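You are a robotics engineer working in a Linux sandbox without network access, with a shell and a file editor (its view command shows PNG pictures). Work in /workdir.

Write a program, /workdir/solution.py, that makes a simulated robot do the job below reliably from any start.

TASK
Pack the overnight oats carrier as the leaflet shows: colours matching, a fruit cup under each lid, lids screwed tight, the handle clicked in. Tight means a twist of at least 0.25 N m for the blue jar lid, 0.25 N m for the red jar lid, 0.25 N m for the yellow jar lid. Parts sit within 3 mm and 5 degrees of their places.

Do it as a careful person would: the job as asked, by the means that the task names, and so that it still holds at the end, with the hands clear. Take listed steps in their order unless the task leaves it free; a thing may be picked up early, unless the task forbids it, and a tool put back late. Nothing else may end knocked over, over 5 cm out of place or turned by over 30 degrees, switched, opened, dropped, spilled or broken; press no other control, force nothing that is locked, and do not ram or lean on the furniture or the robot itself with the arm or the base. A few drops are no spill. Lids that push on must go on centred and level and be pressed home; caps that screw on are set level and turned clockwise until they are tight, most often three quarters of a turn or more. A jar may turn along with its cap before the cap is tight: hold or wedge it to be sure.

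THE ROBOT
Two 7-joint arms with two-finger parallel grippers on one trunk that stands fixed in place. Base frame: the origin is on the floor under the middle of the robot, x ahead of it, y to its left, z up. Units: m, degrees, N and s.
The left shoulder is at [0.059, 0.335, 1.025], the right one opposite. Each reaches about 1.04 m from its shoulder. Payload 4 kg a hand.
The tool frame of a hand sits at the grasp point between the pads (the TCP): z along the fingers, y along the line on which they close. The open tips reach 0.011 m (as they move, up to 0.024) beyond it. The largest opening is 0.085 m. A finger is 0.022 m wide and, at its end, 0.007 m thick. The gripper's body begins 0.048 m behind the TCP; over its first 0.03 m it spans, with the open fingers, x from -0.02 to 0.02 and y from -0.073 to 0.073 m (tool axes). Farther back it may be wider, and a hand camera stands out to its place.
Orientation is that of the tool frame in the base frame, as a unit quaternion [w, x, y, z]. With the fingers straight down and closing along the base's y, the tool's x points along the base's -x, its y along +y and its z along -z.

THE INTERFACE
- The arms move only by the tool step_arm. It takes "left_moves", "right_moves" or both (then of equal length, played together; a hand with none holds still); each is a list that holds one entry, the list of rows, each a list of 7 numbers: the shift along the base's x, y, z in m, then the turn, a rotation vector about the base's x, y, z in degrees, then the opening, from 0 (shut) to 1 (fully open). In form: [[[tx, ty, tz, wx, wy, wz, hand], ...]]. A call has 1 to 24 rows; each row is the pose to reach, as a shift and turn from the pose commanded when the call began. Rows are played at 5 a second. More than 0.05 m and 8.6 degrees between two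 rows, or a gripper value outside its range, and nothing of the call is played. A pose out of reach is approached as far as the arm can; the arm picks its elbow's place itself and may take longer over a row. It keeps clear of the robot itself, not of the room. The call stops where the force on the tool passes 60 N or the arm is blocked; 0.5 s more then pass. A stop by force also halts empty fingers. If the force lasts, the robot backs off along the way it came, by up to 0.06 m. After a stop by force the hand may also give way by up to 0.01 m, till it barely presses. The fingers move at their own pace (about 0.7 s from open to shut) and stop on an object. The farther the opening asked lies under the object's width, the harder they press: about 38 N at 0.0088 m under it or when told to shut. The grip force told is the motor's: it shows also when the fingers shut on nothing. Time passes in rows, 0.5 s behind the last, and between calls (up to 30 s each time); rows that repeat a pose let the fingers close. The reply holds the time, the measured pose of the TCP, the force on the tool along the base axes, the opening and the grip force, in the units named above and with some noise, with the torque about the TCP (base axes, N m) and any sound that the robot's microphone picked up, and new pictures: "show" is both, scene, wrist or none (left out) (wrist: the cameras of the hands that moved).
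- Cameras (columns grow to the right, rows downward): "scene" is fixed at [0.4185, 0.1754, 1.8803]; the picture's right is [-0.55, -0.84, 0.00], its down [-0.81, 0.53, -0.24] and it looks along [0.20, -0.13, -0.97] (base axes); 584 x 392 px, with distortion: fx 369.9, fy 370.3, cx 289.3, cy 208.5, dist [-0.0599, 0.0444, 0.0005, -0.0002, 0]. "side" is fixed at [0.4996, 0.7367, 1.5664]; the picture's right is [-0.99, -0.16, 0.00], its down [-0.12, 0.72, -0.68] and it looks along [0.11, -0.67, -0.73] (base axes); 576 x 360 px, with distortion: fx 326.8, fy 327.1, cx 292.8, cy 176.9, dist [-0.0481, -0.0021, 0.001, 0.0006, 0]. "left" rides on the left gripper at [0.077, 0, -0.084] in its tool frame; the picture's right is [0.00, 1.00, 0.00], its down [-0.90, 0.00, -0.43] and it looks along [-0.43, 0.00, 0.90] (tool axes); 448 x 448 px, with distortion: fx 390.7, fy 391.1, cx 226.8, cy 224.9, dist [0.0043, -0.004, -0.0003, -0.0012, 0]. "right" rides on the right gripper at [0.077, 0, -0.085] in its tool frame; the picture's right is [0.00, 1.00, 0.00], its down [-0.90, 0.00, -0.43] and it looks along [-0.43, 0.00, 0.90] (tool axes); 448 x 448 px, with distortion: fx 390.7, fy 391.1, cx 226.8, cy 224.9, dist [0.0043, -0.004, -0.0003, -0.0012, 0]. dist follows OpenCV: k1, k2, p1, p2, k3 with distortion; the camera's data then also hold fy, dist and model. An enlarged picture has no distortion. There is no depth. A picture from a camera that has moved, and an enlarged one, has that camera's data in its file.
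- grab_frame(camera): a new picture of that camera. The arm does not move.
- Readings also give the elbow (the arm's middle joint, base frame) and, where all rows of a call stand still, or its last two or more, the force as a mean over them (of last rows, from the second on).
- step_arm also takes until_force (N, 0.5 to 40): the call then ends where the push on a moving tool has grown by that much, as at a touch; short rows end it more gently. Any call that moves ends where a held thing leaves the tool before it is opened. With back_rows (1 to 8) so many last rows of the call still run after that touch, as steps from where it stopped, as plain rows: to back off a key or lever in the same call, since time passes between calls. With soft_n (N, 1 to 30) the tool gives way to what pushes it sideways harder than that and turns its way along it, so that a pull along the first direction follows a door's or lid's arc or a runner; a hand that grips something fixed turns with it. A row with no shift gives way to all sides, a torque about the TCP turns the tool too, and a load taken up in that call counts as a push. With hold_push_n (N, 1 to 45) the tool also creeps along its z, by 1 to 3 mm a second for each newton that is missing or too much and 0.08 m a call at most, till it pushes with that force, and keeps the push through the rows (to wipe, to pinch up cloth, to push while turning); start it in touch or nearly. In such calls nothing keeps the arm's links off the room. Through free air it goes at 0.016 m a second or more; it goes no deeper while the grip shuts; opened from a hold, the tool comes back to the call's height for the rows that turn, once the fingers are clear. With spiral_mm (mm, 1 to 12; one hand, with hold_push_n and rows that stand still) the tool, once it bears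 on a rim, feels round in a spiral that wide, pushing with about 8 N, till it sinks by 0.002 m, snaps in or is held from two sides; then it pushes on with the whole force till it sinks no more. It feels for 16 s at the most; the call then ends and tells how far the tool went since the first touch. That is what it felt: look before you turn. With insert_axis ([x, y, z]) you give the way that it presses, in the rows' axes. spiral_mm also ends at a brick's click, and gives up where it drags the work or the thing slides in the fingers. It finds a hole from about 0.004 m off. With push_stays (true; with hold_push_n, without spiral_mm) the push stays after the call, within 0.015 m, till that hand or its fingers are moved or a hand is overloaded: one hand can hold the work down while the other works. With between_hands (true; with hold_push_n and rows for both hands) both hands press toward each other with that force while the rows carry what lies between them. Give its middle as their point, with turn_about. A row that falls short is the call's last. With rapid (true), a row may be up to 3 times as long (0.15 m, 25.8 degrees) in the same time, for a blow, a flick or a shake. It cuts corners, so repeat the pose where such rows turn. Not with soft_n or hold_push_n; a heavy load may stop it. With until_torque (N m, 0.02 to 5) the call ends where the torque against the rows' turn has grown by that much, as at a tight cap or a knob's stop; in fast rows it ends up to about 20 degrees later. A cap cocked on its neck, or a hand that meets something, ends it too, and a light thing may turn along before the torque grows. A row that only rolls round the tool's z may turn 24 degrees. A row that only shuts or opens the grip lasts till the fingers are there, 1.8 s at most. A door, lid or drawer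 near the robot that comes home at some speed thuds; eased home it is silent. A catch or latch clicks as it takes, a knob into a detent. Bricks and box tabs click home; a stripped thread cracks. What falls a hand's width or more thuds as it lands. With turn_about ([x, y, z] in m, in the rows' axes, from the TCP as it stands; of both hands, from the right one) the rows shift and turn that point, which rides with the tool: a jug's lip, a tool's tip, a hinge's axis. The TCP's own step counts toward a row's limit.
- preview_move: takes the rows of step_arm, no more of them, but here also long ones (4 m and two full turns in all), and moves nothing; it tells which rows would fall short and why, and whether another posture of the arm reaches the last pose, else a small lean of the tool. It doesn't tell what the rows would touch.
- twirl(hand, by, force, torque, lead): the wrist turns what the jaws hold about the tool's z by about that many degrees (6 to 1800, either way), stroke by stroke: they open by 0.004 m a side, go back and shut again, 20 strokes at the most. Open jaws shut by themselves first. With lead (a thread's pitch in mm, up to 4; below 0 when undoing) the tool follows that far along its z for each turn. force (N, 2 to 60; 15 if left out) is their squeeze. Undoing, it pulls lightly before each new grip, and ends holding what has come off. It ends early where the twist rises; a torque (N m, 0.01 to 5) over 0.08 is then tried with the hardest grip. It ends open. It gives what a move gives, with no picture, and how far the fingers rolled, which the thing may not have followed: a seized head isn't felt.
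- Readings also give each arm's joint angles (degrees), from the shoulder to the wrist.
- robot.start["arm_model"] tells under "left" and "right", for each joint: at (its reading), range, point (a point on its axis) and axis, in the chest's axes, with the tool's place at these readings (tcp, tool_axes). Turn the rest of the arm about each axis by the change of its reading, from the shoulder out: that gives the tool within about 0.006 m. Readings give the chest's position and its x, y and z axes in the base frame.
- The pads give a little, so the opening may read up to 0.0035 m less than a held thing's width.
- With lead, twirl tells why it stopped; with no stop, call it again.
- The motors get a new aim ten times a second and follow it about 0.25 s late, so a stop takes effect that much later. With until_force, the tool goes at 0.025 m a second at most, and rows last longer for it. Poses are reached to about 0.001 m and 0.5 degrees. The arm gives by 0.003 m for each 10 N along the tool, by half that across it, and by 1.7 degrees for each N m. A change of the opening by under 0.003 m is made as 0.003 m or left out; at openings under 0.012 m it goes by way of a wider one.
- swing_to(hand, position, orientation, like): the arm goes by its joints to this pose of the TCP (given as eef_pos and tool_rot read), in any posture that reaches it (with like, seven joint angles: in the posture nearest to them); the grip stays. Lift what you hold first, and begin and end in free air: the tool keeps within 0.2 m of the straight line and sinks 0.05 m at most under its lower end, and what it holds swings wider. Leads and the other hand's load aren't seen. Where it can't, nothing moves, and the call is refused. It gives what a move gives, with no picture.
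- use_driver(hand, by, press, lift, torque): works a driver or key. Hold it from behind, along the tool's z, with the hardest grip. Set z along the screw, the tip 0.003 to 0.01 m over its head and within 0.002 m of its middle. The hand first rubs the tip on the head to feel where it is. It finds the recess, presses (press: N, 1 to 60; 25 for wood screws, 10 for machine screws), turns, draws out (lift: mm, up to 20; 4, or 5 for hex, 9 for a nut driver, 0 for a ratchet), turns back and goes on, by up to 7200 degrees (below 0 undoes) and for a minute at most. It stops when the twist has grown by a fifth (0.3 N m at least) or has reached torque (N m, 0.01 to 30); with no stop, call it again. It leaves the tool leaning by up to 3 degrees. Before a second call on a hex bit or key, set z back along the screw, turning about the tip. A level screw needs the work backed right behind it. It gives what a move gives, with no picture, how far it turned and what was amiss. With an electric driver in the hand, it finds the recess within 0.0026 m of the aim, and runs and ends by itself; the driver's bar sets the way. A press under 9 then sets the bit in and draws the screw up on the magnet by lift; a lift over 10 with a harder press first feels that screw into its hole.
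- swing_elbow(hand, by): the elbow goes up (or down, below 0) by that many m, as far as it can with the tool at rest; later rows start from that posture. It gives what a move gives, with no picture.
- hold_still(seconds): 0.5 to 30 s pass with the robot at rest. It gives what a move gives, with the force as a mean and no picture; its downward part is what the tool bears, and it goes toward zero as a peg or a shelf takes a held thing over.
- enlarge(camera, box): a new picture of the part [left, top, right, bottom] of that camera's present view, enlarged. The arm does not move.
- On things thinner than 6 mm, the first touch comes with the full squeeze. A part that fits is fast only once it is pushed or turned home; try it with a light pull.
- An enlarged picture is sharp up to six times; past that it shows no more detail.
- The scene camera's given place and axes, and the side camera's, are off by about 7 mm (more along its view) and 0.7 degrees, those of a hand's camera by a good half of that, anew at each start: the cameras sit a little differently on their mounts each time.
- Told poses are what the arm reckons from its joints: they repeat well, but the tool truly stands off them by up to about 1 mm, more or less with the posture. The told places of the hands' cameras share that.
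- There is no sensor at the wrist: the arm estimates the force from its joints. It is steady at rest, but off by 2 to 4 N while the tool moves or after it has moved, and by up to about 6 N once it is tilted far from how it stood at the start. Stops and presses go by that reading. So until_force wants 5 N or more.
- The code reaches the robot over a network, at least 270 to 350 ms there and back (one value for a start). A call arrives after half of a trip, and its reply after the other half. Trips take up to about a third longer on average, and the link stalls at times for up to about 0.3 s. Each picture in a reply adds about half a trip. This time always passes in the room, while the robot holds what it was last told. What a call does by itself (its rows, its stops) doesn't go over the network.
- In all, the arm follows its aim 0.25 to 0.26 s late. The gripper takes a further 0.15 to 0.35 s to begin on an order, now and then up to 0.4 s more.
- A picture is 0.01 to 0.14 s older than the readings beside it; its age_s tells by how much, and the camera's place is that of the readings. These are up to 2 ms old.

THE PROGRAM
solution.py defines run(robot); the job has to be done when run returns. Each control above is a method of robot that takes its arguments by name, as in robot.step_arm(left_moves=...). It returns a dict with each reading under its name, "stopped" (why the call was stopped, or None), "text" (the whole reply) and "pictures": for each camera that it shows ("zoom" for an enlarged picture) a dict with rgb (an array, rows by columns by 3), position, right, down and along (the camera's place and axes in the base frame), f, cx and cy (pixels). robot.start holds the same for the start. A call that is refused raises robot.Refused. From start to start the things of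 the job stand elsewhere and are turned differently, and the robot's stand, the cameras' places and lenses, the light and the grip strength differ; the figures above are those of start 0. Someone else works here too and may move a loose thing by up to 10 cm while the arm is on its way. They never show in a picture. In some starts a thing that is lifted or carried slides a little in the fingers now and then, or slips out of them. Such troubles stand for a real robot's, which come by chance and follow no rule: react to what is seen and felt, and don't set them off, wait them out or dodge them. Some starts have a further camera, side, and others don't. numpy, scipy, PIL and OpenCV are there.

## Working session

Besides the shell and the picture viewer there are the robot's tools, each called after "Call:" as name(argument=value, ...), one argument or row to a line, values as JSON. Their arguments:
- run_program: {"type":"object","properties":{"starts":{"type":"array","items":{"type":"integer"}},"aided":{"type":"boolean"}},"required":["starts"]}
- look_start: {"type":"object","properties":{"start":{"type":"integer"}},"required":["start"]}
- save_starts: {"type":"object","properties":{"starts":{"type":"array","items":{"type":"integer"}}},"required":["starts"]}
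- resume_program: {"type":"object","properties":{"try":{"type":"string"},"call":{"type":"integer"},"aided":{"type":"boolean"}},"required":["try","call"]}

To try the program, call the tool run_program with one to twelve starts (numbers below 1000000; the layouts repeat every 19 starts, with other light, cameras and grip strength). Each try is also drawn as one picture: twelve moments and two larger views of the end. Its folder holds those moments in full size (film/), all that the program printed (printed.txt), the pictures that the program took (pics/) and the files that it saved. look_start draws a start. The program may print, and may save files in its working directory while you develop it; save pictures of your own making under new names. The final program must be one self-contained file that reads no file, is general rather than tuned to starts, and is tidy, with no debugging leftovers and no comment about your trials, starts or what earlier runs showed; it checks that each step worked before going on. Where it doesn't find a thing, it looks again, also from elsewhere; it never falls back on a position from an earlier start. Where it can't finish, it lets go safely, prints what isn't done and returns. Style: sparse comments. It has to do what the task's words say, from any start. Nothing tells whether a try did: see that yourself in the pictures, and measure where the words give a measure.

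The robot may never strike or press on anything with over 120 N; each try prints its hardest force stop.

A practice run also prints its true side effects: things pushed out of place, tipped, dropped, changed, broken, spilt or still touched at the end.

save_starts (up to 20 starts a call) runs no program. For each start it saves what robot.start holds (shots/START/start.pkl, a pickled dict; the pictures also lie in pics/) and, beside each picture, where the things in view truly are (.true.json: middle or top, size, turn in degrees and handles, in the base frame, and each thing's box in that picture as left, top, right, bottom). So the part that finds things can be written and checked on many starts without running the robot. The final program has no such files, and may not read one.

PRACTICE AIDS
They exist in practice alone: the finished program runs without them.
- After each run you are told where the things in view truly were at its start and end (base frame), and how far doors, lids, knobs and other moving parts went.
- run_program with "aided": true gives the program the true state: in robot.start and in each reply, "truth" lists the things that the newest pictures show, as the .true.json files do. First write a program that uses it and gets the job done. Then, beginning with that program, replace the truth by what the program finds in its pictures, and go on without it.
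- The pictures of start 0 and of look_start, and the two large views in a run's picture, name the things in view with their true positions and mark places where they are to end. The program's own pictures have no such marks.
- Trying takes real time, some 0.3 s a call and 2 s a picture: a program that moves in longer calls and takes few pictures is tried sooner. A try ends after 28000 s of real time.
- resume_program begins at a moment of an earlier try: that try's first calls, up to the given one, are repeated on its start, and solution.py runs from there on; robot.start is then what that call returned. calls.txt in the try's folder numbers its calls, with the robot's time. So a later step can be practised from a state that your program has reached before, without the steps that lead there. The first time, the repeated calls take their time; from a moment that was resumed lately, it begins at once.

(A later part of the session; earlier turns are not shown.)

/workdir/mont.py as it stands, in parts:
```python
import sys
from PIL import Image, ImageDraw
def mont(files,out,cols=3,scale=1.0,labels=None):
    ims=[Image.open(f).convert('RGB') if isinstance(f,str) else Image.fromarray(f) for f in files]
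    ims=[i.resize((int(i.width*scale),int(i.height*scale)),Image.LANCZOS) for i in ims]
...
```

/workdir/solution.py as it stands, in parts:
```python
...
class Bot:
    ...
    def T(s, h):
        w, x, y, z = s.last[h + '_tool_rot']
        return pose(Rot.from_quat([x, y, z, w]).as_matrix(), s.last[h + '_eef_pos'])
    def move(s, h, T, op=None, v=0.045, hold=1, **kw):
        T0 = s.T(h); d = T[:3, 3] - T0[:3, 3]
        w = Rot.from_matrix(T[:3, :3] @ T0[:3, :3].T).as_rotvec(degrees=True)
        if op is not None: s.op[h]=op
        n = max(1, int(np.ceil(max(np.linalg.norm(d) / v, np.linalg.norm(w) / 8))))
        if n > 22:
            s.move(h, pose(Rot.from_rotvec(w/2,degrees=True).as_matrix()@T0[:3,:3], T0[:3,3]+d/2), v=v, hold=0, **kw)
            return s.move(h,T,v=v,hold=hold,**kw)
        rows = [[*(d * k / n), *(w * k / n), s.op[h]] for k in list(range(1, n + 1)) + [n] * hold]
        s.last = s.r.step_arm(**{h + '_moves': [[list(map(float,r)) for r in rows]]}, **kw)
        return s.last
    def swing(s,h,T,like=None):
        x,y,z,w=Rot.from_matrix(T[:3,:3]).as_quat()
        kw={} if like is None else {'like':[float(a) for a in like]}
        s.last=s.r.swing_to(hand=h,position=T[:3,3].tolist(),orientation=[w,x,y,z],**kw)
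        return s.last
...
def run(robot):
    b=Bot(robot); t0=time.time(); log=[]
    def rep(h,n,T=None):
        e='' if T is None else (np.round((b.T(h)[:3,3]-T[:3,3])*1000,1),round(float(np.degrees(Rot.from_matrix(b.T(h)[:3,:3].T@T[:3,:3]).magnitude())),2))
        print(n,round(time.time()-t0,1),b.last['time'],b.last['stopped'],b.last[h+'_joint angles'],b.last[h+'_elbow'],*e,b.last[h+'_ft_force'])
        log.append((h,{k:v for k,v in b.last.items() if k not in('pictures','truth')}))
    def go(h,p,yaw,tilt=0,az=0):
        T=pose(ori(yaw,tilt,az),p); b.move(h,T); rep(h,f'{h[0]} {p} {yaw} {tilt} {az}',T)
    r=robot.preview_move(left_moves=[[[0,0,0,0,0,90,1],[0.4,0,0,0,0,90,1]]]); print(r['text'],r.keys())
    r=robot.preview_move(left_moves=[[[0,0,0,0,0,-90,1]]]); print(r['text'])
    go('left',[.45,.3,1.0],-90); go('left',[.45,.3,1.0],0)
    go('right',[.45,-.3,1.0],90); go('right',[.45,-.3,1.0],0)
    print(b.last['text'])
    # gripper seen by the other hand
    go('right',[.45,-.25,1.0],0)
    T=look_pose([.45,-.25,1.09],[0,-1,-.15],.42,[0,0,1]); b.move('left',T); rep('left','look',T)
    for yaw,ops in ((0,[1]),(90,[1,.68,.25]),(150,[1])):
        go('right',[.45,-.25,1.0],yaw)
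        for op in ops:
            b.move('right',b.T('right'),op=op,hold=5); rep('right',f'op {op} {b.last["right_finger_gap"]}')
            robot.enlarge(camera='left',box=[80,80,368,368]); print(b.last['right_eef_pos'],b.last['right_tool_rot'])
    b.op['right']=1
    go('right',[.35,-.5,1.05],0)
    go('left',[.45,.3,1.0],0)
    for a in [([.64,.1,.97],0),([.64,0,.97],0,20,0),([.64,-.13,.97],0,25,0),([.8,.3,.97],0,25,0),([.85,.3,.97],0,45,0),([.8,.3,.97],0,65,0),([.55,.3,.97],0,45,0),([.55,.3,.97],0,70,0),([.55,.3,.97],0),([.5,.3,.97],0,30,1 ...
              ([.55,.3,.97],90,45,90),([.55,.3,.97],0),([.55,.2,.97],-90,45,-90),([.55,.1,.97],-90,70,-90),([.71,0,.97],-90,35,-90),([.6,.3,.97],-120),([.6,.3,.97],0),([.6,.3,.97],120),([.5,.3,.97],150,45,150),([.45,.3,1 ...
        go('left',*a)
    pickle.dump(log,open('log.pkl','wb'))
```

View /workdir/v/a.png

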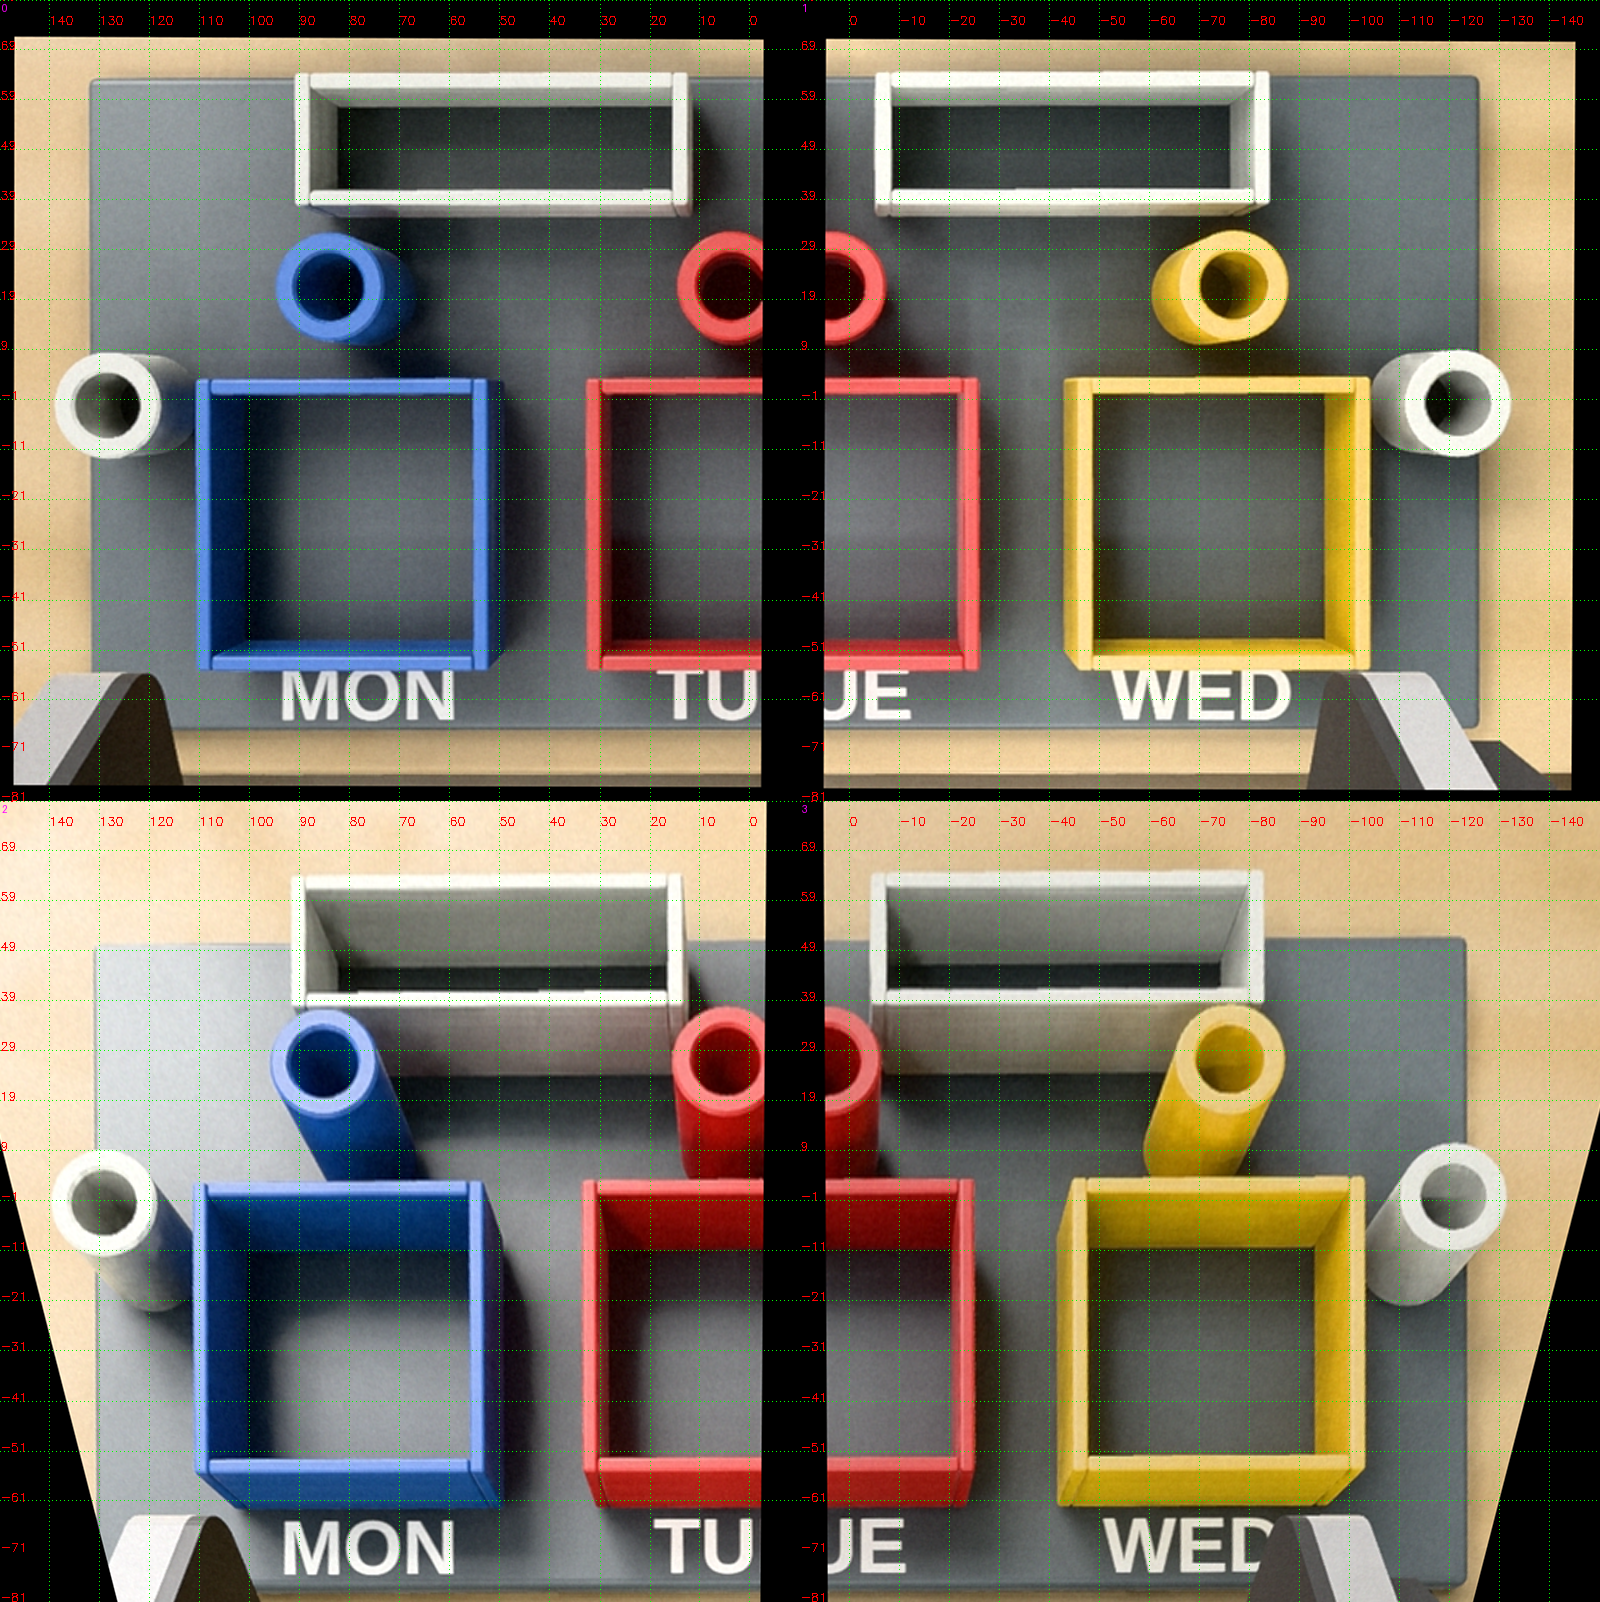

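```bash
cd /workdir; cp src/a_base.py old_base.py; cat > src/a_base.py <<'E'
"""Pack the overnight oats carrier: jars, fruit cups, lids, ice packs, spoons, handle.

The hand cameras are calibrated on the carrier, and parts are located by fitting their outlines.
A planner picks grasps that suit both ends of a move, setting a part down on the way where it
has to be stood up or passed to the other hand. Poses are 4x4 matrices; units are m and degrees.
"""
import itertools

import cv2
import numpy as np
from scipy.optimize import least_squares
from scipy.spatial.transform import Rotation

HANDS = ('left', 'right')
X, Y, Z = np.eye(3)
MM = 0.001


# ---------------------------------------------------------------- geometry

def norm(v):
    return np.linalg.norm(v, axis=-1)


def unit(v):
    v = np.asarray(v, float)
    return v / np.maximum(norm(v), 1e-12)[..., None]


def dot(a, b):
    return np.sum(a * b, axis=-1)


def rot(axis, degrees):
    return Rotation.from_rotvec(np.multiply.outer(degrees, unit(axis)), degrees=True).as_matrix()


def rotvec(R):
    return Rotation.from_matrix(R).as_rotvec(degrees=True)


def pose(R=np.eye(3), p=(0, 0, 0)):
    R, p = np.asarray(R, float), np.asarray(p, float)
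    T = np.zeros(np.broadcast_shapes(R.shape[:-2], p.shape[:-1]) + (4, 4))
    T[..., :3, :3], T[..., :3, 3], T[..., 3, 3] = R, p, 1
    return T


def inv(T):
    return np.linalg.inv(T)


def place(T, points):
    return points @ np.swapaxes(T[..., :3, :3], -1, -2) + T[..., None, :3, 3]


def shifted(T, by):
    return pose(T[..., :3, :3], T[..., :3, 3] + by)


def nudged(T, twist):
    """T shifted by twist[:3] and turned about its own origin by twist[3:] (radians)."""
    return pose(Rotation.from_rotvec(twist[3:]).as_matrix() @ T[:3, :3], T[:3, 3] + twist[:3])


def angle(a, b):
    return np.degrees(np.arccos(np.clip(dot(unit(a), unit(b)), -1, 1)))


def apart(A, B):
    return norm(A[:3, 3] - B[:3, 3]), norm(rotvec(A[:3, :3] @ B[:3, :3].T))


def heading(v):
    return np.degrees(np.arctan2(v[..., 1], v[..., 0]))


def wrap(degrees, period=360):
    return (degrees + period / 2) % period - period / 2


def turned_onto(T, a, b):
    """T turned about its origin, by the least angle, so that direction a becomes b."""
    return pose(rot(np.cross(a, b) + 1e-12 * X, angle(a, b)) @ T[:3, :3], T[:3, 3])


class Solids:
    """Boxes, each cut by a cylinder round its own z: rows of (pose, half sizes, radius)."""

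    def __init__(self, rows):
        self.rows = list(rows)
        self.frames = np.array([r[0] for r in self.rows]).reshape(-1, 4, 4)
        self.half = np.array([r[1] for r in self.rows], float).reshape(-1, 3)
        self.radius = np.array([r[2] for r in self.rows], float)

    def __add__(self, other):
        return Solids(self.rows + other.rows)

    def at(self, T):
        return Solids((T @ frame, half, radius) for frame, half, radius in self.rows)

    def local(self, points, pick=slice(None)):
        frames = self.frames[pick]
        return (points - frames[:, None, :3, 3]) @ frames[:, :3, :3]

    def distances(self, points, pick=slice(None)):
        p = self.local(points, pick)
        x, y, z = np.moveaxis(np.abs(p) - self.half[pick, None], -1, 0)

        def join(a, b):
            return np.hypot(np.maximum(a, 0), np.maximum(b, 0)) + np.minimum(np.maximum(a, b), 0)
        flat = np.maximum(join(x, y), np.hypot(p[..., 0], p[..., 1]) - self.radius[pick, None])
        return join(flat, z)

    def clearance(self, balls, most=0.03):
        """Free gap of each set of balls (..., n, xyzr), counted up to most."""
        flat = balls.reshape(-1, 4)
        gaps = np.full(len(flat), float(most))
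        extent = (np.abs(self.frames[:, :3, :3]) @ self.half[..., None])[..., 0] + most
        low, high = flat[:, :3] - flat[:, 3:], flat[:, :3] + flat[:, 3:]
        start, end = self.frames[:, :3, 3] - extent, self.frames[:, :3, 3] + extent
        for i in np.flatnonzero(np.all((start < high.max(0)) & (end > low.min(0)), axis=1)):
            near = np.flatnonzero(low[:, 2] < end[i, 2])
            near = near[np.all((low[near] < end[i]) & (high[near] > start[i]), axis=1)]
            gaps[near] = np.minimum(gaps[near], self.distances(flat[near, :3], [i])[0] - flat[near, 3])
        return gaps.reshape(balls.shape[:-1]).min(-1)

    def hide(self, eye, points, slack=1.2 * MM):
        """Which points lie behind a solid, seen from eye."""
        if not self.rows or not len(points):
            return np.zeros(len(points), bool)
        o = self.local(eye[None])
        d = self.local(points) - o
        length = norm(d)
        d = d / length[..., None] + 1e-9
        half = self.half[:, None] - 0.2 * MM
        a, b = (-half - o) / d, (half - o) / d
        enter, leave = np.minimum(a, b).max(-1), np.maximum(a, b).min(-1)
        dd, od = dot(d[..., :2], d[..., :2]), dot(o[..., :2], d[..., :2])
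        root = od ** 2 - dd * (dot(o[..., :2], o[..., :2]) - (self.radius[:, None] - 0.2 * MM) ** 2)
        span = np.sqrt(np.maximum(root, 0))
        enter = np.maximum(enter, (-od - span) / dd)
        leave = np.minimum(leave, (-od + span) / dd)
        return np.any((root > 0) & (enter < leave) & (enter > 0) & (enter < length - slack), axis=0)


def block(half, centre=(0, 0, 0), radius=9.0, R=np.eye(3)):
    return pose(R, centre), half, radius


def post(radius, z0, z1, x=0.0, y=0.0):
    return block((radius, radius, (z1 - z0) / 2), (x, y, (z0 + z1) / 2), radius)


E
cat > src/c_arm.py <<'E'
# ---------------------------------------------------------------- arms

UPPER_ARM, FOREARM, WRIST_TO_TCP = 0.4208, 0.3143, 0.3095
MAX_GAP = 0.0853
DOWN = np.diag([1.0, -1.0, -1.0])
CAMERA = pose([[0, -0.9026, -0.4305], [1, 0, 0], [0, -0.4305, 0.9026]], [0.0768, 0, -0.085])
REST_JOINTS = [-20, 8, 0, 100, 0, 72, 20]


def tip_reach(gap):
    """How far the finger tips stand beyond the TCP at this opening."""
    return min(0.024, np.sqrt(0.05715 ** 2 - (gap / 2 - 0.005) ** 2) - 0.032)


def gripper_balls(gap):
    """The hand as balls (x, y, z, radius) in the tool frame."""
    g, tip = gap / 2 / MM, tip_reach(gap) / MM
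    finger = [(x, g + 3.7, tip - back, 3.7) for x in (-7.6, 0, 7.6) for back in (3.5, 9.5, 15.5, 21.5, 27.5, 34)]
    finger += [(x, g + 7.5, tip - back, 5) for x in (-3, 3) for back in (11, 18, 25, 32)]
    finger += [(x, g + y, tip - back, 8) for x in (-7, 7) for y, back in ((8, 44), (16, 49), (24, 51))]
    for t in np.linspace(0.2, 1, 5):
        finger += [(x, (g + 24) * (1 - t) + (54 + g / 6) * t, (tip - 51) * (1 - t) - (60 + g / 1.8) * t, 9) for x in (-8, 8)]
    for t in (0.3, 0.6):
        finger += [(x, (g + 8) * (1 - t) + 13 * t, (tip - 44) * (1 - t) - 75 * t, 8) for x in (-11.5, 11.5)]
    body = [(x, y, -58, 10) for x in (-9, 9) for y in (-14, 0, 14)]
    body += [(0, y, -82, 21) for y in (-42, -21, 0, 21, 42)]
    body += [(0, 0, -back, r) for back, r in ((122, 42), (150, 42), (190, 45), (230, 48), (270, 52), (310, 58))]
    body += [(79, 0, -99, 22), (53, 0, -113, 10)]
    body += [(-43, y, -back, 17) for y in (-13, 13) for back in (92, 110)]
    body += [(62, y, -150, 21) for y in (-32, 0, 32)]
    return np.array(finger + [(x, -y, z, r) for x, y, z, r in finger] + body) * MM


def moved_balls(T, balls):
    centres = place(T, balls[:, :3])
    return np.concatenate([centres, np.broadcast_to(balls[:, 3:], centres.shape[:-1] + (1,))], axis=-1)


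def wrist_of(T):
    return T[..., :3, 3] - WRIST_TO_TCP * T[..., :3, 2]


def yaw_and_lean(R):
    """Split a tool orientation into a turn about the vertical and a lean that turns with it."""
    q = Rotation.from_matrix(R @ DOWN).as_quat()
    yaw = wrap(2 * np.degrees(np.arctan2(q[2], q[3])))
    return yaw, rotvec(rot(Z, -yaw) @ R @ DOWN)


def blend(A, B, extra_turn=0, step=0.02):
    """Poses from A to B with the wrist on a straight line; a level load stays level."""
    (yaw_a, lean_a), (yaw_b, lean_b) = yaw_and_lean(A[:3, :3]), yaw_and_lean(B[:3, :3])
    turn = wrap(yaw_b - yaw_a) + extra_turn
    n = int(max(norm(A[:3, 3] - B[:3, 3]) / step, (abs(turn) + norm(lean_b - lean_a)) / (step * 300))) + 1
    t = np.linspace(0, 1, n + 1)[:, None]
    leans = Rotation.from_rotvec(lean_a * (1 - t) + lean_b * t, degrees=True).as_matrix()
    R = rot(Z, yaw_a + turn * t[:, 0]) @ leans @ DOWN
    return pose(R, wrist_of(A) * (1 - t) + wrist_of(B) * t + WRIST_TO_TCP * R[:, :, 2])


def aim_camera(target, direction, distance, roll):
    """Tool poses whose camera looks at target; roll is the heading of the picture's top."""
    along = unit(direction)
    top = rot(Z, roll) @ X
    down = -unit(top - along * dot(top, along)[..., None])
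    R = np.stack(np.broadcast_arrays(np.cross(down, along), down, along), axis=-1)
    return pose(R, target - along * distance) @ inv(CAMERA)


class Arm:
    """One arm: its reach, its readings and its basic moves."""

    def __init__(self, robot, name):
        self.robot, self.name = robot, name
        self.reading = robot.start
        self.shoulder = np.add(robot.start['chest position'], robot.start['arm_model'][name]['point'][0]) + 0.1284 * Z
        self.side = np.sign(self.shoulder[1])
        self.rest = pose(DOWN, self.shoulder + [0.33, 0.12 * self.side, 0.03])
        self.opening = 1.0
        self.mount = np.eye(4)

    def read(self, key):
        return np.array(self.reading[f'{self.name}_{key}'], float)

    @property
    def pose(self):
        return pose(Rotation.from_quat(np.roll(self.read('tool_rot'), -1)).as_matrix(), self.read('eef_pos'))

    @property
    def gap(self):
        return float(self.read('finger_gap'))

    def posture(self, T):
        """Shoulder to wrist distance and the three wrist joints, with the elbow up."""
        x, z = T[..., :3, 0], T[..., :3, 2]
        line = wrist_of(T) - self.shoulder
        reach, line = norm(line), unit(line)
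        side = unit(np.cross(Z, line))
        c = np.clip((FOREARM ** 2 + reach ** 2 - UPPER_ARM ** 2) / (2 * FOREARM * reach), -1, 1)[..., None]
        fore = c * line - np.sqrt(1 - c ** 2) * np.cross(line, side)
        hinge = unit(np.cross(fore, z))
        twist = np.degrees(np.arctan2(dot(z, side), dot(z, np.cross(side, fore))))
        roll = np.degrees(np.arctan2(dot(x, hinge), dot(x, np.cross(z, hinge))))
        return reach, twist, angle(fore, z), roll

    def strain(self, T):
        """0 in an easy posture, 1 at the edge of what the arm should be asked to do."""
        reach, twist, bend, roll = self.posture(T)
        return np.max([0 * reach, (reach - 0.64) / 0.085, (0.40 - reach) / 0.10, (np.abs(twist) - 60) / 45,
                       (35 - bend) / 20, (bend - 90) / 22, (np.abs(roll) - 110) / 48], axis=0)

    def call(self, control, **options):
        self.reading = getattr(self.robot, control)(**options)
        return self.reading

    def play(self, poses, **options):
        """One step_arm call through the poses; tells why it stopped, if it did."""
        now = self.pose
        rows = [[*(T[:3, 3] - now[:3, 3]), *rotvec(T[:3, :3] @ now[:3, :3].T), self.opening] for T in poses]
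        return self.call('step_arm', **{f'{self.name}_moves': [np.array(rows).tolist()]}, **options)['stopped']

    def follow(self, path, speed=0.04, **options):
        """Run along a path, easing in and out; speed is in m a row."""
        path = np.concatenate([self.pose[None], path])
        shifts = np.diff(path[:, :3, 3], axis=0)
        turns = rotvec(path[1:, :3, :3] @ np.swapaxes(path[:-1, :3, :3], 1, 2))
        way = np.r_[0, np.cumsum(np.maximum(np.maximum(norm(shifts) / speed, norm(turns) / 7.5), 1e-6))]
        steps = np.ones(int(way[-1] + 1.6))
        steps[[0, -1]] = 0.7 if len(steps) > 2 else 1
        poses = []
        for u in np.interp(np.cumsum(steps) / steps.sum() * way[-1], way, np.arange(len(way))):
            i = min(int(u), len(shifts) - 1)
            poses.append(nudged(path[i], np.r_[shifts[i], np.radians(turns[i])] * (u - i)))
        for first in range(0, len(poses), 21):
            stopped = self.play(poses[first:first + 21], **options)
            if stopped or apart(self.pose, poses[first:first + 21][-1])[0] > 0.01:
                return stopped or 'fell short'
        return None

    def line(self, T, speed=0.02, **options):
        return self.follow(T[None], speed, **options)

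    def settle(self, T, within=0.25 * MM):
        for _ in range(3):
            shift, turn = apart(self.pose, T)
            if shift > within or turn > 0.3:
                self.line(T)

    def grip(self, gap):
        self.opening = float(np.clip(gap / MAX_GAP, 0, 1))
        self.play([self.pose] * 3)

    def swing_home(self):
        self.call('swing_to', hand=self.name, position=self.rest[:3, 3].tolist(), like=REST_JOINTS,
                  orientation=np.roll(Rotation.from_matrix(self.rest[:3, :3]).as_quat(), 1).tolist())


E
cat src/a_base.py src/c_arm.py > solution.py; cat >> solution.py <<'E'
import time,pickle
def run(robot):
    t0=time.time(); log=[]
    A={h:Arm(robot,h) for h in HANDS}
    y0=[t for t in robot.start['truth'] if t['name']=='carry handle'][0]['centre'][1]
    truth={}
    def go(a,T):
        for ex in (0,360,-360):
            p=blend(a.pose,T,ex)
            if a.strain(p).max()<1.15: break
        else: print('no path',a.strain(T)); return False
        s=a.follow(p[1:]); print(a.name,s,np.round(apart(a.pose,T),4),np.round(a.posture(T),2),a.read('joint angles'),round(time.time()-t0,1),a.reading['time'])
        return True
    def shot(a,tag,box=[0,0,448,448]):
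        r=a.call('enlarge',camera=a.name,box=box)
        log.append(dict(tag=tag,hand=a.name,pic=r['pictures']['zoom'],tool=a.pose,gap=a.gap,truth=r.get('truth')))
    def best(a,target,tilt,az,dist,rolls):
        d=rot(Z,az)@rot(Y,-tilt)@-Z
        T=aim_camera(np.array(target),d,dist,np.array(rolls,float)); s=a.strain(T); i=np.argmin(s+.001*np.abs(wrap(np.array(rolls)-rolls[0])))
        return T[i] if s[i]<1 else None
    for a in A.values(): a.swing_home(); print(a.read('joint angles'),a.reading['time'])
    for a in A.values():
        s=a.side
        V=[('cal',[.66,y0,.77],0,0,.34,[0,-20*s,-40*s]),('cal',[.66,y0,.77],25,-90*s,.30,[-110*s,-90*s]),('cal',[.66,y0,.77],20,-60*s,.30,[100*s,120*s,80*s,140*s]),('cal',[.66,y0,.77],25,20*s,.30,[-30*s,-60*s]),
           ('sur',[.68,y0+s*.33,.76],32,90*s,.42,[-90*s,-70*s,-50*s]),('sur',[.68,y0+s*.24,.76],0,0,.42,[0]),('sur',[.68,y0+s*.44,.76],0,0,.42,[0]),('sur',[.68,y0+s*.3,.76],28,-70*s,.42,[90*s,70*s,50*s])]
        for tag,*v in V:
            T=best(a,*v)
            if T is None: print('none',v); continue
            if go(a,T): shot(a,tag)
        go(a,a.rest)
    pickle.dump(dict(log=log,truth=robot.start['truth']),open('log.pkl','wb'))
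E
```

```text
(no output)
```

Call:
run_program(
  starts=[0,10,15],
  aided=true,
)

```text
start 0: the program crashed; ended at 20 s after 4 calls; force stops 0; side effects: none; picture: runs/006_start0/film.png
truly, at the start (base frame, m): blue oats jar middle [0.807, 0.309, 0.789], turned 173.0 degrees; blueberry cup middle [0.811, 0.194, 0.767], turned -117.0 degrees; blue picnic spoon middle [0.715, -0.3, 0.806], turned -90.0 degrees; red oats jar middle [0.69, 0.454, 0.765], turned -105.0 degrees; raspberry cup middle [0.71, 0.23, 0.767], turned -90.0 degrees; red picnic spoon middle [0.715, -0.355, 0.806], turned -90.0 degrees; yellow oats jar middle [0.506, 0.115, 0.765], turned -170.0 degrees; banana cup middle [0.71, 0.31, 0.767], turned -90.0 degrees; yellow picnic spoon middle [0.715, -0.245, 0.806], turned -90.0 degrees; ice pack middle [0.773, -0.372, 0.783], turned -93.0 degrees; ice pack middle [0.619, 0.32, 0.783], turned 10.0 degrees; blue jar lid middle [0.763, -0.477, 0.768], turned -92.0 degrees; red jar lid middle [0.568, -0.317, 0.764], turned 73.0 degrees; yellow jar lid middle [0.671, -0.436, 0.768], turned 120.0 degrees; carry handle middle [0.8, -0.05, 0.826], turned -90.0 degrees; jar carrier middle [0.661, -0.05, 0.771], turned -90.0 degrees
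truly, at the end (base frame, m): blue oats jar middle [0.807, 0.309, 0.789], turned 173.0 degrees; blueberry cup middle [0.811, 0.194, 0.767], turned -117.0 degrees; blue picnic spoon middle [0.715, -0.3, 0.806], turned -90.0 degrees; red oats jar middle [0.69, 0.454, 0.765], turned -105.0 degrees; raspberry cup middle [0.71, 0.23, 0.767], turned -90.0 degrees; red picnic spoon middle [0.715, -0.355, 0.806], turned -90.0 degrees; yellow oats jar middle [0.506, 0.115, 0.765], turned -170.0 degrees; banana cup middle [0.71, 0.31, 0.767], turned -90.0 degrees; yellow picnic spoon middle [0.715, -0.245, 0.806], turned -90.0 degrees; ice pack middle [0.773, -0.372, 0.783], turned -93.0 degrees; ice pack middle [0.619, 0.32, 0.783], turned 10.0 degrees; blue jar lid middle [0.763, -0.477, 0.768], turned -92.0 degrees; red jar lid middle [0.568, -0.317, 0.764], turned 73.0 degrees; yellow jar lid middle [0.671, -0.436, 0.768], turned 120.0 degrees; carry handle middle [0.8, -0.05, 0.826], turned -90.0 degrees; jar carrier middle [0.661, -0.05, 0.771], turned -90.0 degrees
[-17.6   6.3   3.   98.1  -0.4  75.6  20.7] 7.9
[-15.4   6.2   5.4  98.2  -0.6  75.6  21.1] 15.1
left None [0.0004 0.3562] [ 0.63 19.27 59.24 48.45] [ 37.3  40.6  -7.9  61.8  25.3  60.9 -51.7] 18.8 19.8
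Traceback (most recent call last):
  File "solution.py", line 340, in run
    if go(a,T): shot(a,tag)
                ~~~~^^^^^^^
  File "solution.py", line 327, in shot
    log.append(dict(tag=tag,hand=a.name,pic=r['pictures']['zoom'],tool=a.pose,gap=a.gap,truth=r.get('truth')))
                                                                       ^^^^^^
  File "solution.py", line 241, in pose
    return pose(Rotation.from_quat(np.roll(self.read('tool_rot'), -1)).as_matrix(), self.read('eef_pos'))
                                           ~~~~~~~~~^^^^^^^^^^^^
  File "solution.py", line 237, in read
    return np.array(self.reading[f'{self.name}_{key}'], float)
                    ~~~~~~~~~~~~^^^^^^^^^^^^^^^^^^^^^^
KeyError: 'left_tool_rot'

start 10: the program crashed; ended at 21 s after 4 calls; force stops 0; side effects: none; picture: runs/006_start10/film.png
truly, at the start (base frame, m): blue oats jar middle [0.585, 0.591, 0.765], turned 93.0 degrees; blueberry cup middle [0.626, 0.289, 0.767], turned 146.0 degrees; blue picnic spoon middle [0.715, -0.15, 0.806], turned -90.0 degrees; red oats jar middle [0.702, 0.548, 0.784], turned -45.0 degrees; raspberry cup middle [0.71, 0.38, 0.767], turned -90.0 degrees; red picnic spoon middle [0.715, -0.205, 0.806], turned -90.0 degrees; yellow oats jar middle [0.516, 0.401, 0.765], turned -99.0 degrees; banana cup middle [0.71, 0.46, 0.767], turned -90.0 degrees; yellow picnic spoon middle [0.715, -0.095, 0.806], turned -90.0 degrees; ice pack middle [0.585, -0.101, 0.783], turned 170.0 degrees; ice pack middle [0.65, 0.376, 0.783], turned 81.0 degrees; blue jar lid middle [0.606, -0.343, 0.764], turned 166.0 degrees; red jar lid middle [0.787, -0.244, 0.768], turned 91.0 degrees; yellow jar lid middle [0.772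, -0.149, 0.768], turned -13.0 degrees; carry handle middle [0.8, 0.1, 0.826], turned -90.0 degrees; jar carrier middle [0.661, 0.1, 0.771], turned -90.0 degrees
truly, at the end (base frame, m): blue oats jar middle [0.585, 0.591, 0.765], turned 93.0 degrees; blueberry cup middle [0.626, 0.289, 0.767], turned 146.0 degrees; blue picnic spoon middle [0.715, -0.15, 0.806], turned -90.0 degrees; red oats jar middle [0.702, 0.548, 0.784], turned -45.0 degrees; raspberry cup middle [0.71, 0.38, 0.767], turned -90.0 degrees; red picnic spoon middle [0.715, -0.205, 0.806], turned -90.0 degrees; yellow oats jar middle [0.516, 0.401, 0.765], turned -99.0 degrees; banana cup middle [0.71, 0.46, 0.767], turned -90.0 degrees; yellow picnic spoon middle [0.715, -0.095, 0.806], turned -90.0 degrees; ice pack middle [0.585, -0.101, 0.783], turned 170.0 degrees; ice pack middle [0.65, 0.376, 0.783], turned 81.0 degrees; blue jar lid middle [0.606, -0.343, 0.764], turned 166.0 degrees; red jar lid middle [0.787, -0.244, 0.768], turned 91.0 degrees; yellow jar lid middle [0.772, -0.149, 0.768], turned -13.0 degrees; carry handle middle [0.8, 0.1, 0.826], turned -90.0 degrees; jar carrier middle [0.661, 0.1, 0.771], turned -90.0 degrees
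[-17.2   6.3   3.3  98.2  -0.3  75.6  20.6] 9.7
[-18.2   6.3   2.   98.2   0.   75.4  20.4] 16.8
left None [0.0014 0.1871] [ 0.55 16.11 46.64 36.81] [ 23.5  28.5  -6.4  83.1  20.1  47.5 -39.2] 19.3 20.8
Traceback (most recent call last):
  File "solution.py", line 340, in run
    if go(a,T): shot(a,tag)
                ~~~~^^^^^^^
  File "solution.py", line 327, in shot
    log.append(dict(tag=tag,hand=a.name,pic=r['pictures']['zoom'],tool=a.pose,gap=a.gap,truth=r.get('truth')))
                                                                       ^^^^^^
  File "solution.py", line 241, in pose
    return pose(Rotation.from_quat(np.roll(self.read('tool_rot'), -1)).as_matrix(), self.read('eef_pos'))
                                           ~~~~~~~~~^^^^^^^^^^^^
  File "solution.py", line 237, in read
    return np.array(self.reading[f'{self.name}_{key}'], float)
                    ~~~~~~~~~~~~^^^^^^^^^^^^^^^^^^^^^^
KeyError: 'left_tool_rot'

start 15: the program crashed; ended at 22 s after 4 calls; force stops 0; side effects: none; picture: runs/006_start15/film.png
truly, at the start (base frame, m): blue oats jar middle [0.625, 0.34, 0.789], turned -90.0 degrees; blueberry cup middle [0.835, 0.286, 0.76], turned 152.0 degrees; blue picnic spoon middle [0.715, -0.2, 0.806], turned -90.0 degrees; red oats jar middle [0.545, 0.528, 0.765], turned 70.0 degrees; raspberry cup middle [0.71, 0.33, 0.767], turned -90.0 degrees; red picnic spoon middle [0.715, -0.255, 0.806], turned -90.0 degrees; yellow oats jar middle [0.599, 0.251, 0.789], turned 43.0 degrees; banana cup middle [0.707, 0.446, 0.767], turned -174.0 degrees; yellow picnic spoon middle [0.715, -0.145, 0.806], turned -90.0 degrees; ice pack middle [0.774, -0.326, 0.783], turned 59.0 degrees; ice pack middle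 [0.809, 0.414, 0.783], turned -93.0 degrees; blue jar lid middle [0.812, -0.199, 0.768], turned 48.0 degrees; red jar lid middle [0.614, -0.361, 0.768], turned -56.0 degrees; yellow jar lid middle [0.602, -0.24, 0.768], turned 76.0 degrees; carry handle middle [0.8, 0.05, 0.826], turned -90.0 degrees; jar carrier middle [0.661, 0.05, 0.771], turned -90.0 degrees
truly, at the end (base frame, m): blue oats jar middle [0.625, 0.34, 0.789], turned -90.0 degrees; blueberry cup middle [0.835, 0.286, 0.76], turned 152.0 degrees; blue picnic spoon middle [0.715, -0.2, 0.806], turned -90.0 degrees; red oats jar middle [0.545, 0.528, 0.765], turned 70.0 degrees; raspberry cup middle [0.71, 0.33, 0.767], turned -90.0 degrees; red picnic spoon middle [0.715, -0.255, 0.806], turned -90.0 degrees; yellow oats jar middle [0.599, 0.251, 0.789], turned 43.0 degrees; banana cup middle [0.707, 0.446, 0.767], turned -174.0 degrees; yellow picnic spoon middle [0.715, -0.145, 0.806], turned -90.0 degrees; ice pack middle [0.774, -0.326, 0.783], turned 59.0 degrees; ice pack middle [0.809, 0.414, 0.783], turned -93.0 degrees; blue jar lid middle [0.812, -0.199, 0.768], turned 48.0 degrees; red jar lid middle [0.614, -0.361, 0.768], turned -56.0 degrees; yellow jar lid middle [0.602, -0.24, 0.768], turned 76.0 degrees; carry handle middle [0.8, 0.05, 0.826], turned -90.0 degrees; jar carrier middle [0.661, 0.05, 0.771], turned -90.0 degrees
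[-17.5   6.4   2.8  98.1  -0.1  75.6  20.2] 7.9
[-24.3   6.5  -4.6  98.1   0.6  75.4  19.6] 16.8
left None [0.0008 0.4155] [ 0.58 17.67 50.21 41.73] [ 28.8  31.6  -6.1  78.1  21.8  50.4 -44.2] 18.2 21.0
Traceback (most recent call last):
  File "solution.py", line 340, in run
    if go(a,T): shot(a,tag)
                ~~~~^^^^^^^
  File "solution.py", line 327, in shot
    log.append(dict(tag=tag,hand=a.name,pic=r['pictures']['zoom'],tool=a.pose,gap=a.gap,truth=r.get('truth')))
                                                                       ^^^^^^
  File "solution.py", line 241, in pose
    return pose(Rotation.from_quat(np.roll(self.read('tool_rot'), -1)).as_matrix(), self.read('eef_pos'))
                                           ~~~~~~~~~^^^^^^^^^^^^
  File "solution.py", line 237, in read
    return np.array(self.reading[f'{self.name}_{key}'], float)
                    ~~~~~~~~~~~~^^^^^^^^^^^^^^^^^^^^^^
KeyError: 'left_tool_rot'
```

```bash
cd /workdir; ls runs runs/*start10; cat runs/*start10/printed.txt | cut -c1-200
```

```text
runs:
001_start0
004_start0
005_start0
006_start0
006_start10
006_start15

runs/006_start10:
calls.txt
film
film.png
pics
printed.txt
solution.py
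[-17.2   6.3   3.3  98.2  -0.3  75.6  20.6] 9.7
[-18.2   6.3   2.   98.2   0.   75.4  20.4] 16.8
left None [0.0014 0.1871] [ 0.55 16.11 46.64 36.81] [ 23.5  28.5  -6.4  83.1  20.1  47.5 -39.2] 19.3 20.8
Traceback (most recent call last):
  File "solution.py", line 340, in run
    if go(a,T): shot(a,tag)
                ~~~~^^^^^^^
  File "solution.py", line 327, in shot
    log.append(dict(tag=tag,hand=a.name,pic=r['pictures']['zoom'],tool=a.pose,gap=a.gap,truth=r.get('truth')))
                                                                       ^^^^^^
  File "solution.py", line 241, in pose
    return pose(Rotation.from_quat(np.roll(self.read('tool_rot'), -1)).as_matrix(), self.read('eef_pos'))
                                           ~~~~~~~~~^^^^^^^^^^^^
  File "solution.py", line 237, in read
    return np.array(self.reading[f'{self.name}_{key}'], float)
                    ~~~~~~~~~~~~^^^^^^^^^^^^^^^^^^^^^^
KeyError: 'left_tool_rot'
```

```bash
cd /workdir; python3 - <<'E'
for f in ('src/c_arm.py','solution.py'):
    s=open(f).read()
    s=s.replace("""        self.reading = getattr(self.robot, control)(**options)
        return self.reading""","""        reply = getattr(self.robot, control)(**options)
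        self.reading = {**self.reading, **reply}
        return reply""")
    s=s.replace("def run(robot):\n    t0","import sys\ndef run(robot):\n    sys.stdout=open('out.txt','w',buffering=1)\n    t0")
    open(f,'w').write(s)
E
```

```text
(no output)
```

Call:
run_program(
  starts=[0,10,15,2],
  aided=true,
)

```text
start 0: the program ran to its end; ended at 91 s after 38 calls; force stops 0; side effects: none; picture: runs/007_start0/film.png
truly, at the start (base frame, m): blue oats jar middle [0.807, 0.309, 0.789], turned 173.0 degrees; blueberry cup middle [0.811, 0.194, 0.767], turned -117.0 degrees; blue picnic spoon middle [0.715, -0.3, 0.806], turned -90.0 degrees; red oats jar middle [0.69, 0.454, 0.765], turned -105.0 degrees; raspberry cup middle [0.71, 0.23, 0.767], turned -90.0 degrees; red picnic spoon middle [0.715, -0.355, 0.806], turned -90.0 degrees; yellow oats jar middle [0.506, 0.115, 0.765], turned -170.0 degrees; banana cup middle [0.71, 0.31, 0.767], turned -90.0 degrees; yellow picnic spoon middle [0.715, -0.245, 0.806], turned -90.0 degrees; ice pack middle [0.773, -0.372, 0.783], turned -93.0 degrees; ice pack middle [0.619, 0.32, 0.783], turned 10.0 degrees; blue jar lid middle [0.763, -0.477, 0.768], turned -92.0 degrees; red jar lid middle [0.568, -0.317, 0.764], turned 73.0 degrees; yellow jar lid middle [0.671, -0.436, 0.768], turned 120.0 degrees; carry handle middle [0.8, -0.05, 0.826], turned -90.0 degrees; jar carrier middle [0.661, -0.05, 0.771], turned -90.0 degrees
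truly, at the end (base frame, m): blue oats jar middle [0.807, 0.309, 0.789], turned 173.0 degrees; blueberry cup middle [0.811, 0.194, 0.767], turned -117.0 degrees; blue picnic spoon middle [0.715, -0.3, 0.806], turned -90.0 degrees; red oats jar middle [0.69, 0.454, 0.765], turned -105.0 degrees; raspberry cup middle [0.71, 0.23, 0.767], turned -90.0 degrees; red picnic spoon middle [0.715, -0.355, 0.806], turned -90.0 degrees; yellow oats jar middle [0.506, 0.115, 0.765], turned -170.0 degrees; banana cup middle [0.71, 0.31, 0.767], turned -90.0 degrees; yellow picnic spoon middle [0.715, -0.245, 0.806], turned -90.0 degrees; ice pack middle [0.773, -0.372, 0.783], turned -93.0 degrees; ice pack middle [0.619, 0.32, 0.783], turned 10.0 degrees; blue jar lid middle [0.763, -0.477, 0.768], turned -92.0 degrees; red jar lid middle [0.568, -0.317, 0.764], turned 73.0 degrees; yellow jar lid middle [0.671, -0.436, 0.768], turned 120.0 degrees; carry handle middle [0.8, -0.05, 0.826], turned -90.0 degrees

start 10: the program ran to its end; ended at 90 s after 36 calls; force stops 0; side effects: none; picture: runs/007_start10/film.png
truly, at the start (base frame, m): blue oats jar middle [0.585, 0.591, 0.765], turned 93.0 degrees; blueberry cup middle [0.626, 0.289, 0.767], turned 146.0 degrees; blue picnic spoon middle [0.715, -0.15, 0.806], turned -90.0 degrees; red oats jar middle [0.702, 0.548, 0.784], turned -45.0 degrees; raspberry cup middle [0.71, 0.38, 0.767], turned -90.0 degrees; red picnic spoon middle [0.715, -0.205, 0.806], turned -90.0 degrees; yellow oats jar middle [0.516, 0.401, 0.765], turned -99.0 degrees; banana cup middle [0.71, 0.46, 0.767], turned -90.0 degrees; yellow picnic spoon middle [0.715, -0.095, 0.806], turned -90.0 degrees; ice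 pack middle [0.585, -0.101, 0.783], turned 170.0 degrees; ice pack middle [0.65, 0.376, 0.783], turned 81.0 degrees; blue jar lid middle [0.606, -0.343, 0.764], turned 166.0 degrees; red jar lid middle [0.787, -0.244, 0.768], turned 91.0 degrees; yellow jar lid middle [0.772, -0.149, 0.768], turned -13.0 degrees; carry handle middle [0.8, 0.1, 0.826], turned -90.0 degrees; jar carrier middle [0.661, 0.1, 0.771], turned -90.0 degrees
truly, at the end (base frame, m): blue oats jar middle [0.585, 0.591, 0.765], turned 93.0 degrees; blueberry cup middle [0.626, 0.289, 0.767], turned 146.0 degrees; blue picnic spoon middle [0.715, -0.15, 0.806], turned -90.0 degrees; red oats jar middle [0.702, 0.548, 0.784], turned -45.0 degrees; raspberry cup middle [0.71, 0.38, 0.767], turned -90.0 degrees; red picnic spoon middle [0.715, -0.205, 0.806], turned -90.0 degrees; yellow oats jar middle [0.516, 0.401, 0.765], turned -99.0 degrees; banana cup middle [0.71, 0.46, 0.767], turned -90.0 degrees; yellow picnic spoon middle [0.715, -0.095, 0.806], turned -90.0 degrees; ice pack middle [0.585, -0.101, 0.783], turned 170.0 degrees; ice pack middle [0.65, 0.376, 0.783], turned 81.0 degrees; blue jar lid middle [0.606, -0.343, 0.764], turned 166.0 degrees; red jar lid middle [0.787, -0.244, 0.768], turned 91.0 degrees; yellow jar lid middle [0.772, -0.149, 0.768], turned -13.0 degrees; carry handle middle [0.8, 0.1, 0.826], turned -90.0 degrees

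start 15: the program ran to its end; ended at 97 s after 38 calls; force stops 0; side effects: none; picture: runs/007_start15/film.png
truly, at the start (base frame, m): blue oats jar middle [0.625, 0.34, 0.789], turned -90.0 degrees; blueberry cup middle [0.835, 0.286, 0.76], turned 152.0 degrees; blue picnic spoon middle [0.715, -0.2, 0.806], turned -90.0 degrees; red oats jar middle [0.545, 0.528, 0.765], turned 70.0 degrees; raspberry cup middle [0.71, 0.33, 0.767], turned -90.0 degrees; red picnic spoon middle [0.715, -0.255, 0.806], turned -90.0 degrees; yellow oats jar middle [0.599, 0.251, 0.789], turned 43.0 degrees; banana cup middle [0.707, 0.446, 0.767], turned -174.0 degrees; yellow picnic spoon middle [0.715, -0.145, 0.806], turned -90.0 degrees; ice pack middle [0.774, -0.326, 0.783], turned 59.0 degrees; ice pack middle [0.809, 0.414, 0.783], turned -93.0 degrees; blue jar lid middle [0.812, -0.199, 0.768], turned 48.0 degrees; red jar lid middle [0.614, -0.361, 0.768], turned -56.0 degrees; yellow jar lid middle [0.602, -0.24, 0.768], turned 76.0 degrees; carry handle middle [0.8, 0.05, 0.826], turned -90.0 degrees; jar carrier middle [0.661, 0.05, 0.771], turned -90.0 degrees
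truly, at the end (base frame, m): blue oats jar middle [0.625, 0.34, 0.789], turned -90.0 degrees; blueberry cup middle [0.835, 0.286, 0.76], turned 152.0 degrees; blue picnic spoon middle [0.715, -0.2, 0.806], turned -90.0 degrees; red oats jar middle [0.545, 0.528, 0.765], turned 70.0 degrees; raspberry cup middle [0.71, 0.33, 0.767], turned -90.0 degrees; red picnic spoon middle [0.715, -0.255, 0.806], turned -90.0 degrees; yellow oats jar middle [0.599, 0.251, 0.789], turned 43.0 degrees; banana cup middle [0.707, 0.446, 0.767], turned -174.0 degrees; yellow picnic spoon middle [0.715, -0.145, 0.806], turned -90.0 degrees; ice pack middle [0.774, -0.326, 0.783], turned 59.0 degrees; ice pack middle [0.809, 0.414, 0.783], turned -93.0 degrees; blue jar lid middle [0.812, -0.199, 0.768], turned 48.0 degrees; red jar lid middle [0.614, -0.361, 0.768], turned -56.0 degrees; yellow jar lid middle [0.602, -0.24, 0.768], turned 76.0 degrees; carry handle middle [0.8, 0.05, 0.826], turned -90.0 degrees

start 2: the program ran to its end; ended at 91 s after 38 calls; force stops 0; side effects: none; picture: runs/007_start2/film.png
truly, at the start (base frame, m): blue oats jar middle [0.513, 0.285, 0.765], turned -175.0 degrees; blueberry cup middle [0.807, 0.174, 0.767], turned -69.0 degrees; blue picnic spoon middle [0.715, -0.25, 0.806], turned -90.0 degrees; red oats jar middle [0.621, 0.4, 0.789], turned 119.0 degrees; raspberry cup middle [0.71, 0.28, 0.767], turned -90.0 degrees; red picnic spoon middle [0.715, -0.305, 0.806], turned -90.0 degrees; yellow oats jar middle [0.638, 0.2, 0.789], turned 159.0 degrees; banana cup middle [0.71, 0.36, 0.767], turned -90.0 degrees; yellow picnic spoon middle [0.715, -0.195, 0.806], turned -90.0 degrees; ice pack middle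 [0.775, -0.267, 0.783], turned 177.0 degrees; ice pack middle [0.696, 0.481, 0.749], turned -178.0 degrees; blue jar lid middle [0.609, -0.409, 0.768], turned 135.0 degrees; red jar lid middle [0.751, -0.376, 0.768], turned 120.0 degrees; yellow jar lid middle [0.625, -0.29, 0.768], turned -90.0 degrees; carry handle middle [0.8, 0.0, 0.826], turned -90.0 degrees
truly, at the end (base frame, m): blue oats jar middle [0.513, 0.285, 0.765], turned -175.0 degrees; blueberry cup middle [0.807, 0.174, 0.767], turned -69.0 degrees; blue picnic spoon middle [0.715, -0.25, 0.806], turned -90.0 degrees; red oats jar middle [0.621, 0.4, 0.789], turned 119.0 degrees; raspberry cup middle [0.71, 0.28, 0.767], turned -90.0 degrees; red picnic spoon middle [0.715, -0.305, 0.806], turned -90.0 degrees; yellow oats jar middle [0.638, 0.2, 0.789], turned 159.0 degrees; banana cup middle [0.71, 0.36, 0.767], turned -90.0 degrees; yellow picnic spoon middle [0.715, -0.195, 0.806], turned -90.0 degrees; ice pack middle [0.775, -0.267, 0.783], turned 177.0 degrees; ice pack middle [0.696, 0.481, 0.749], turned -178.0 degrees; blue jar lid middle [0.609, -0.409, 0.768], turned 135.0 degrees; red jar lid middle [0.751, -0.376, 0.768], turned 120.0 degrees; yellow jar lid middle [0.625, -0.29, 0.768], turned -90.0 degrees; carry handle middle [0.8, 0.0, 0.826], turned -90.0 degrees
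```

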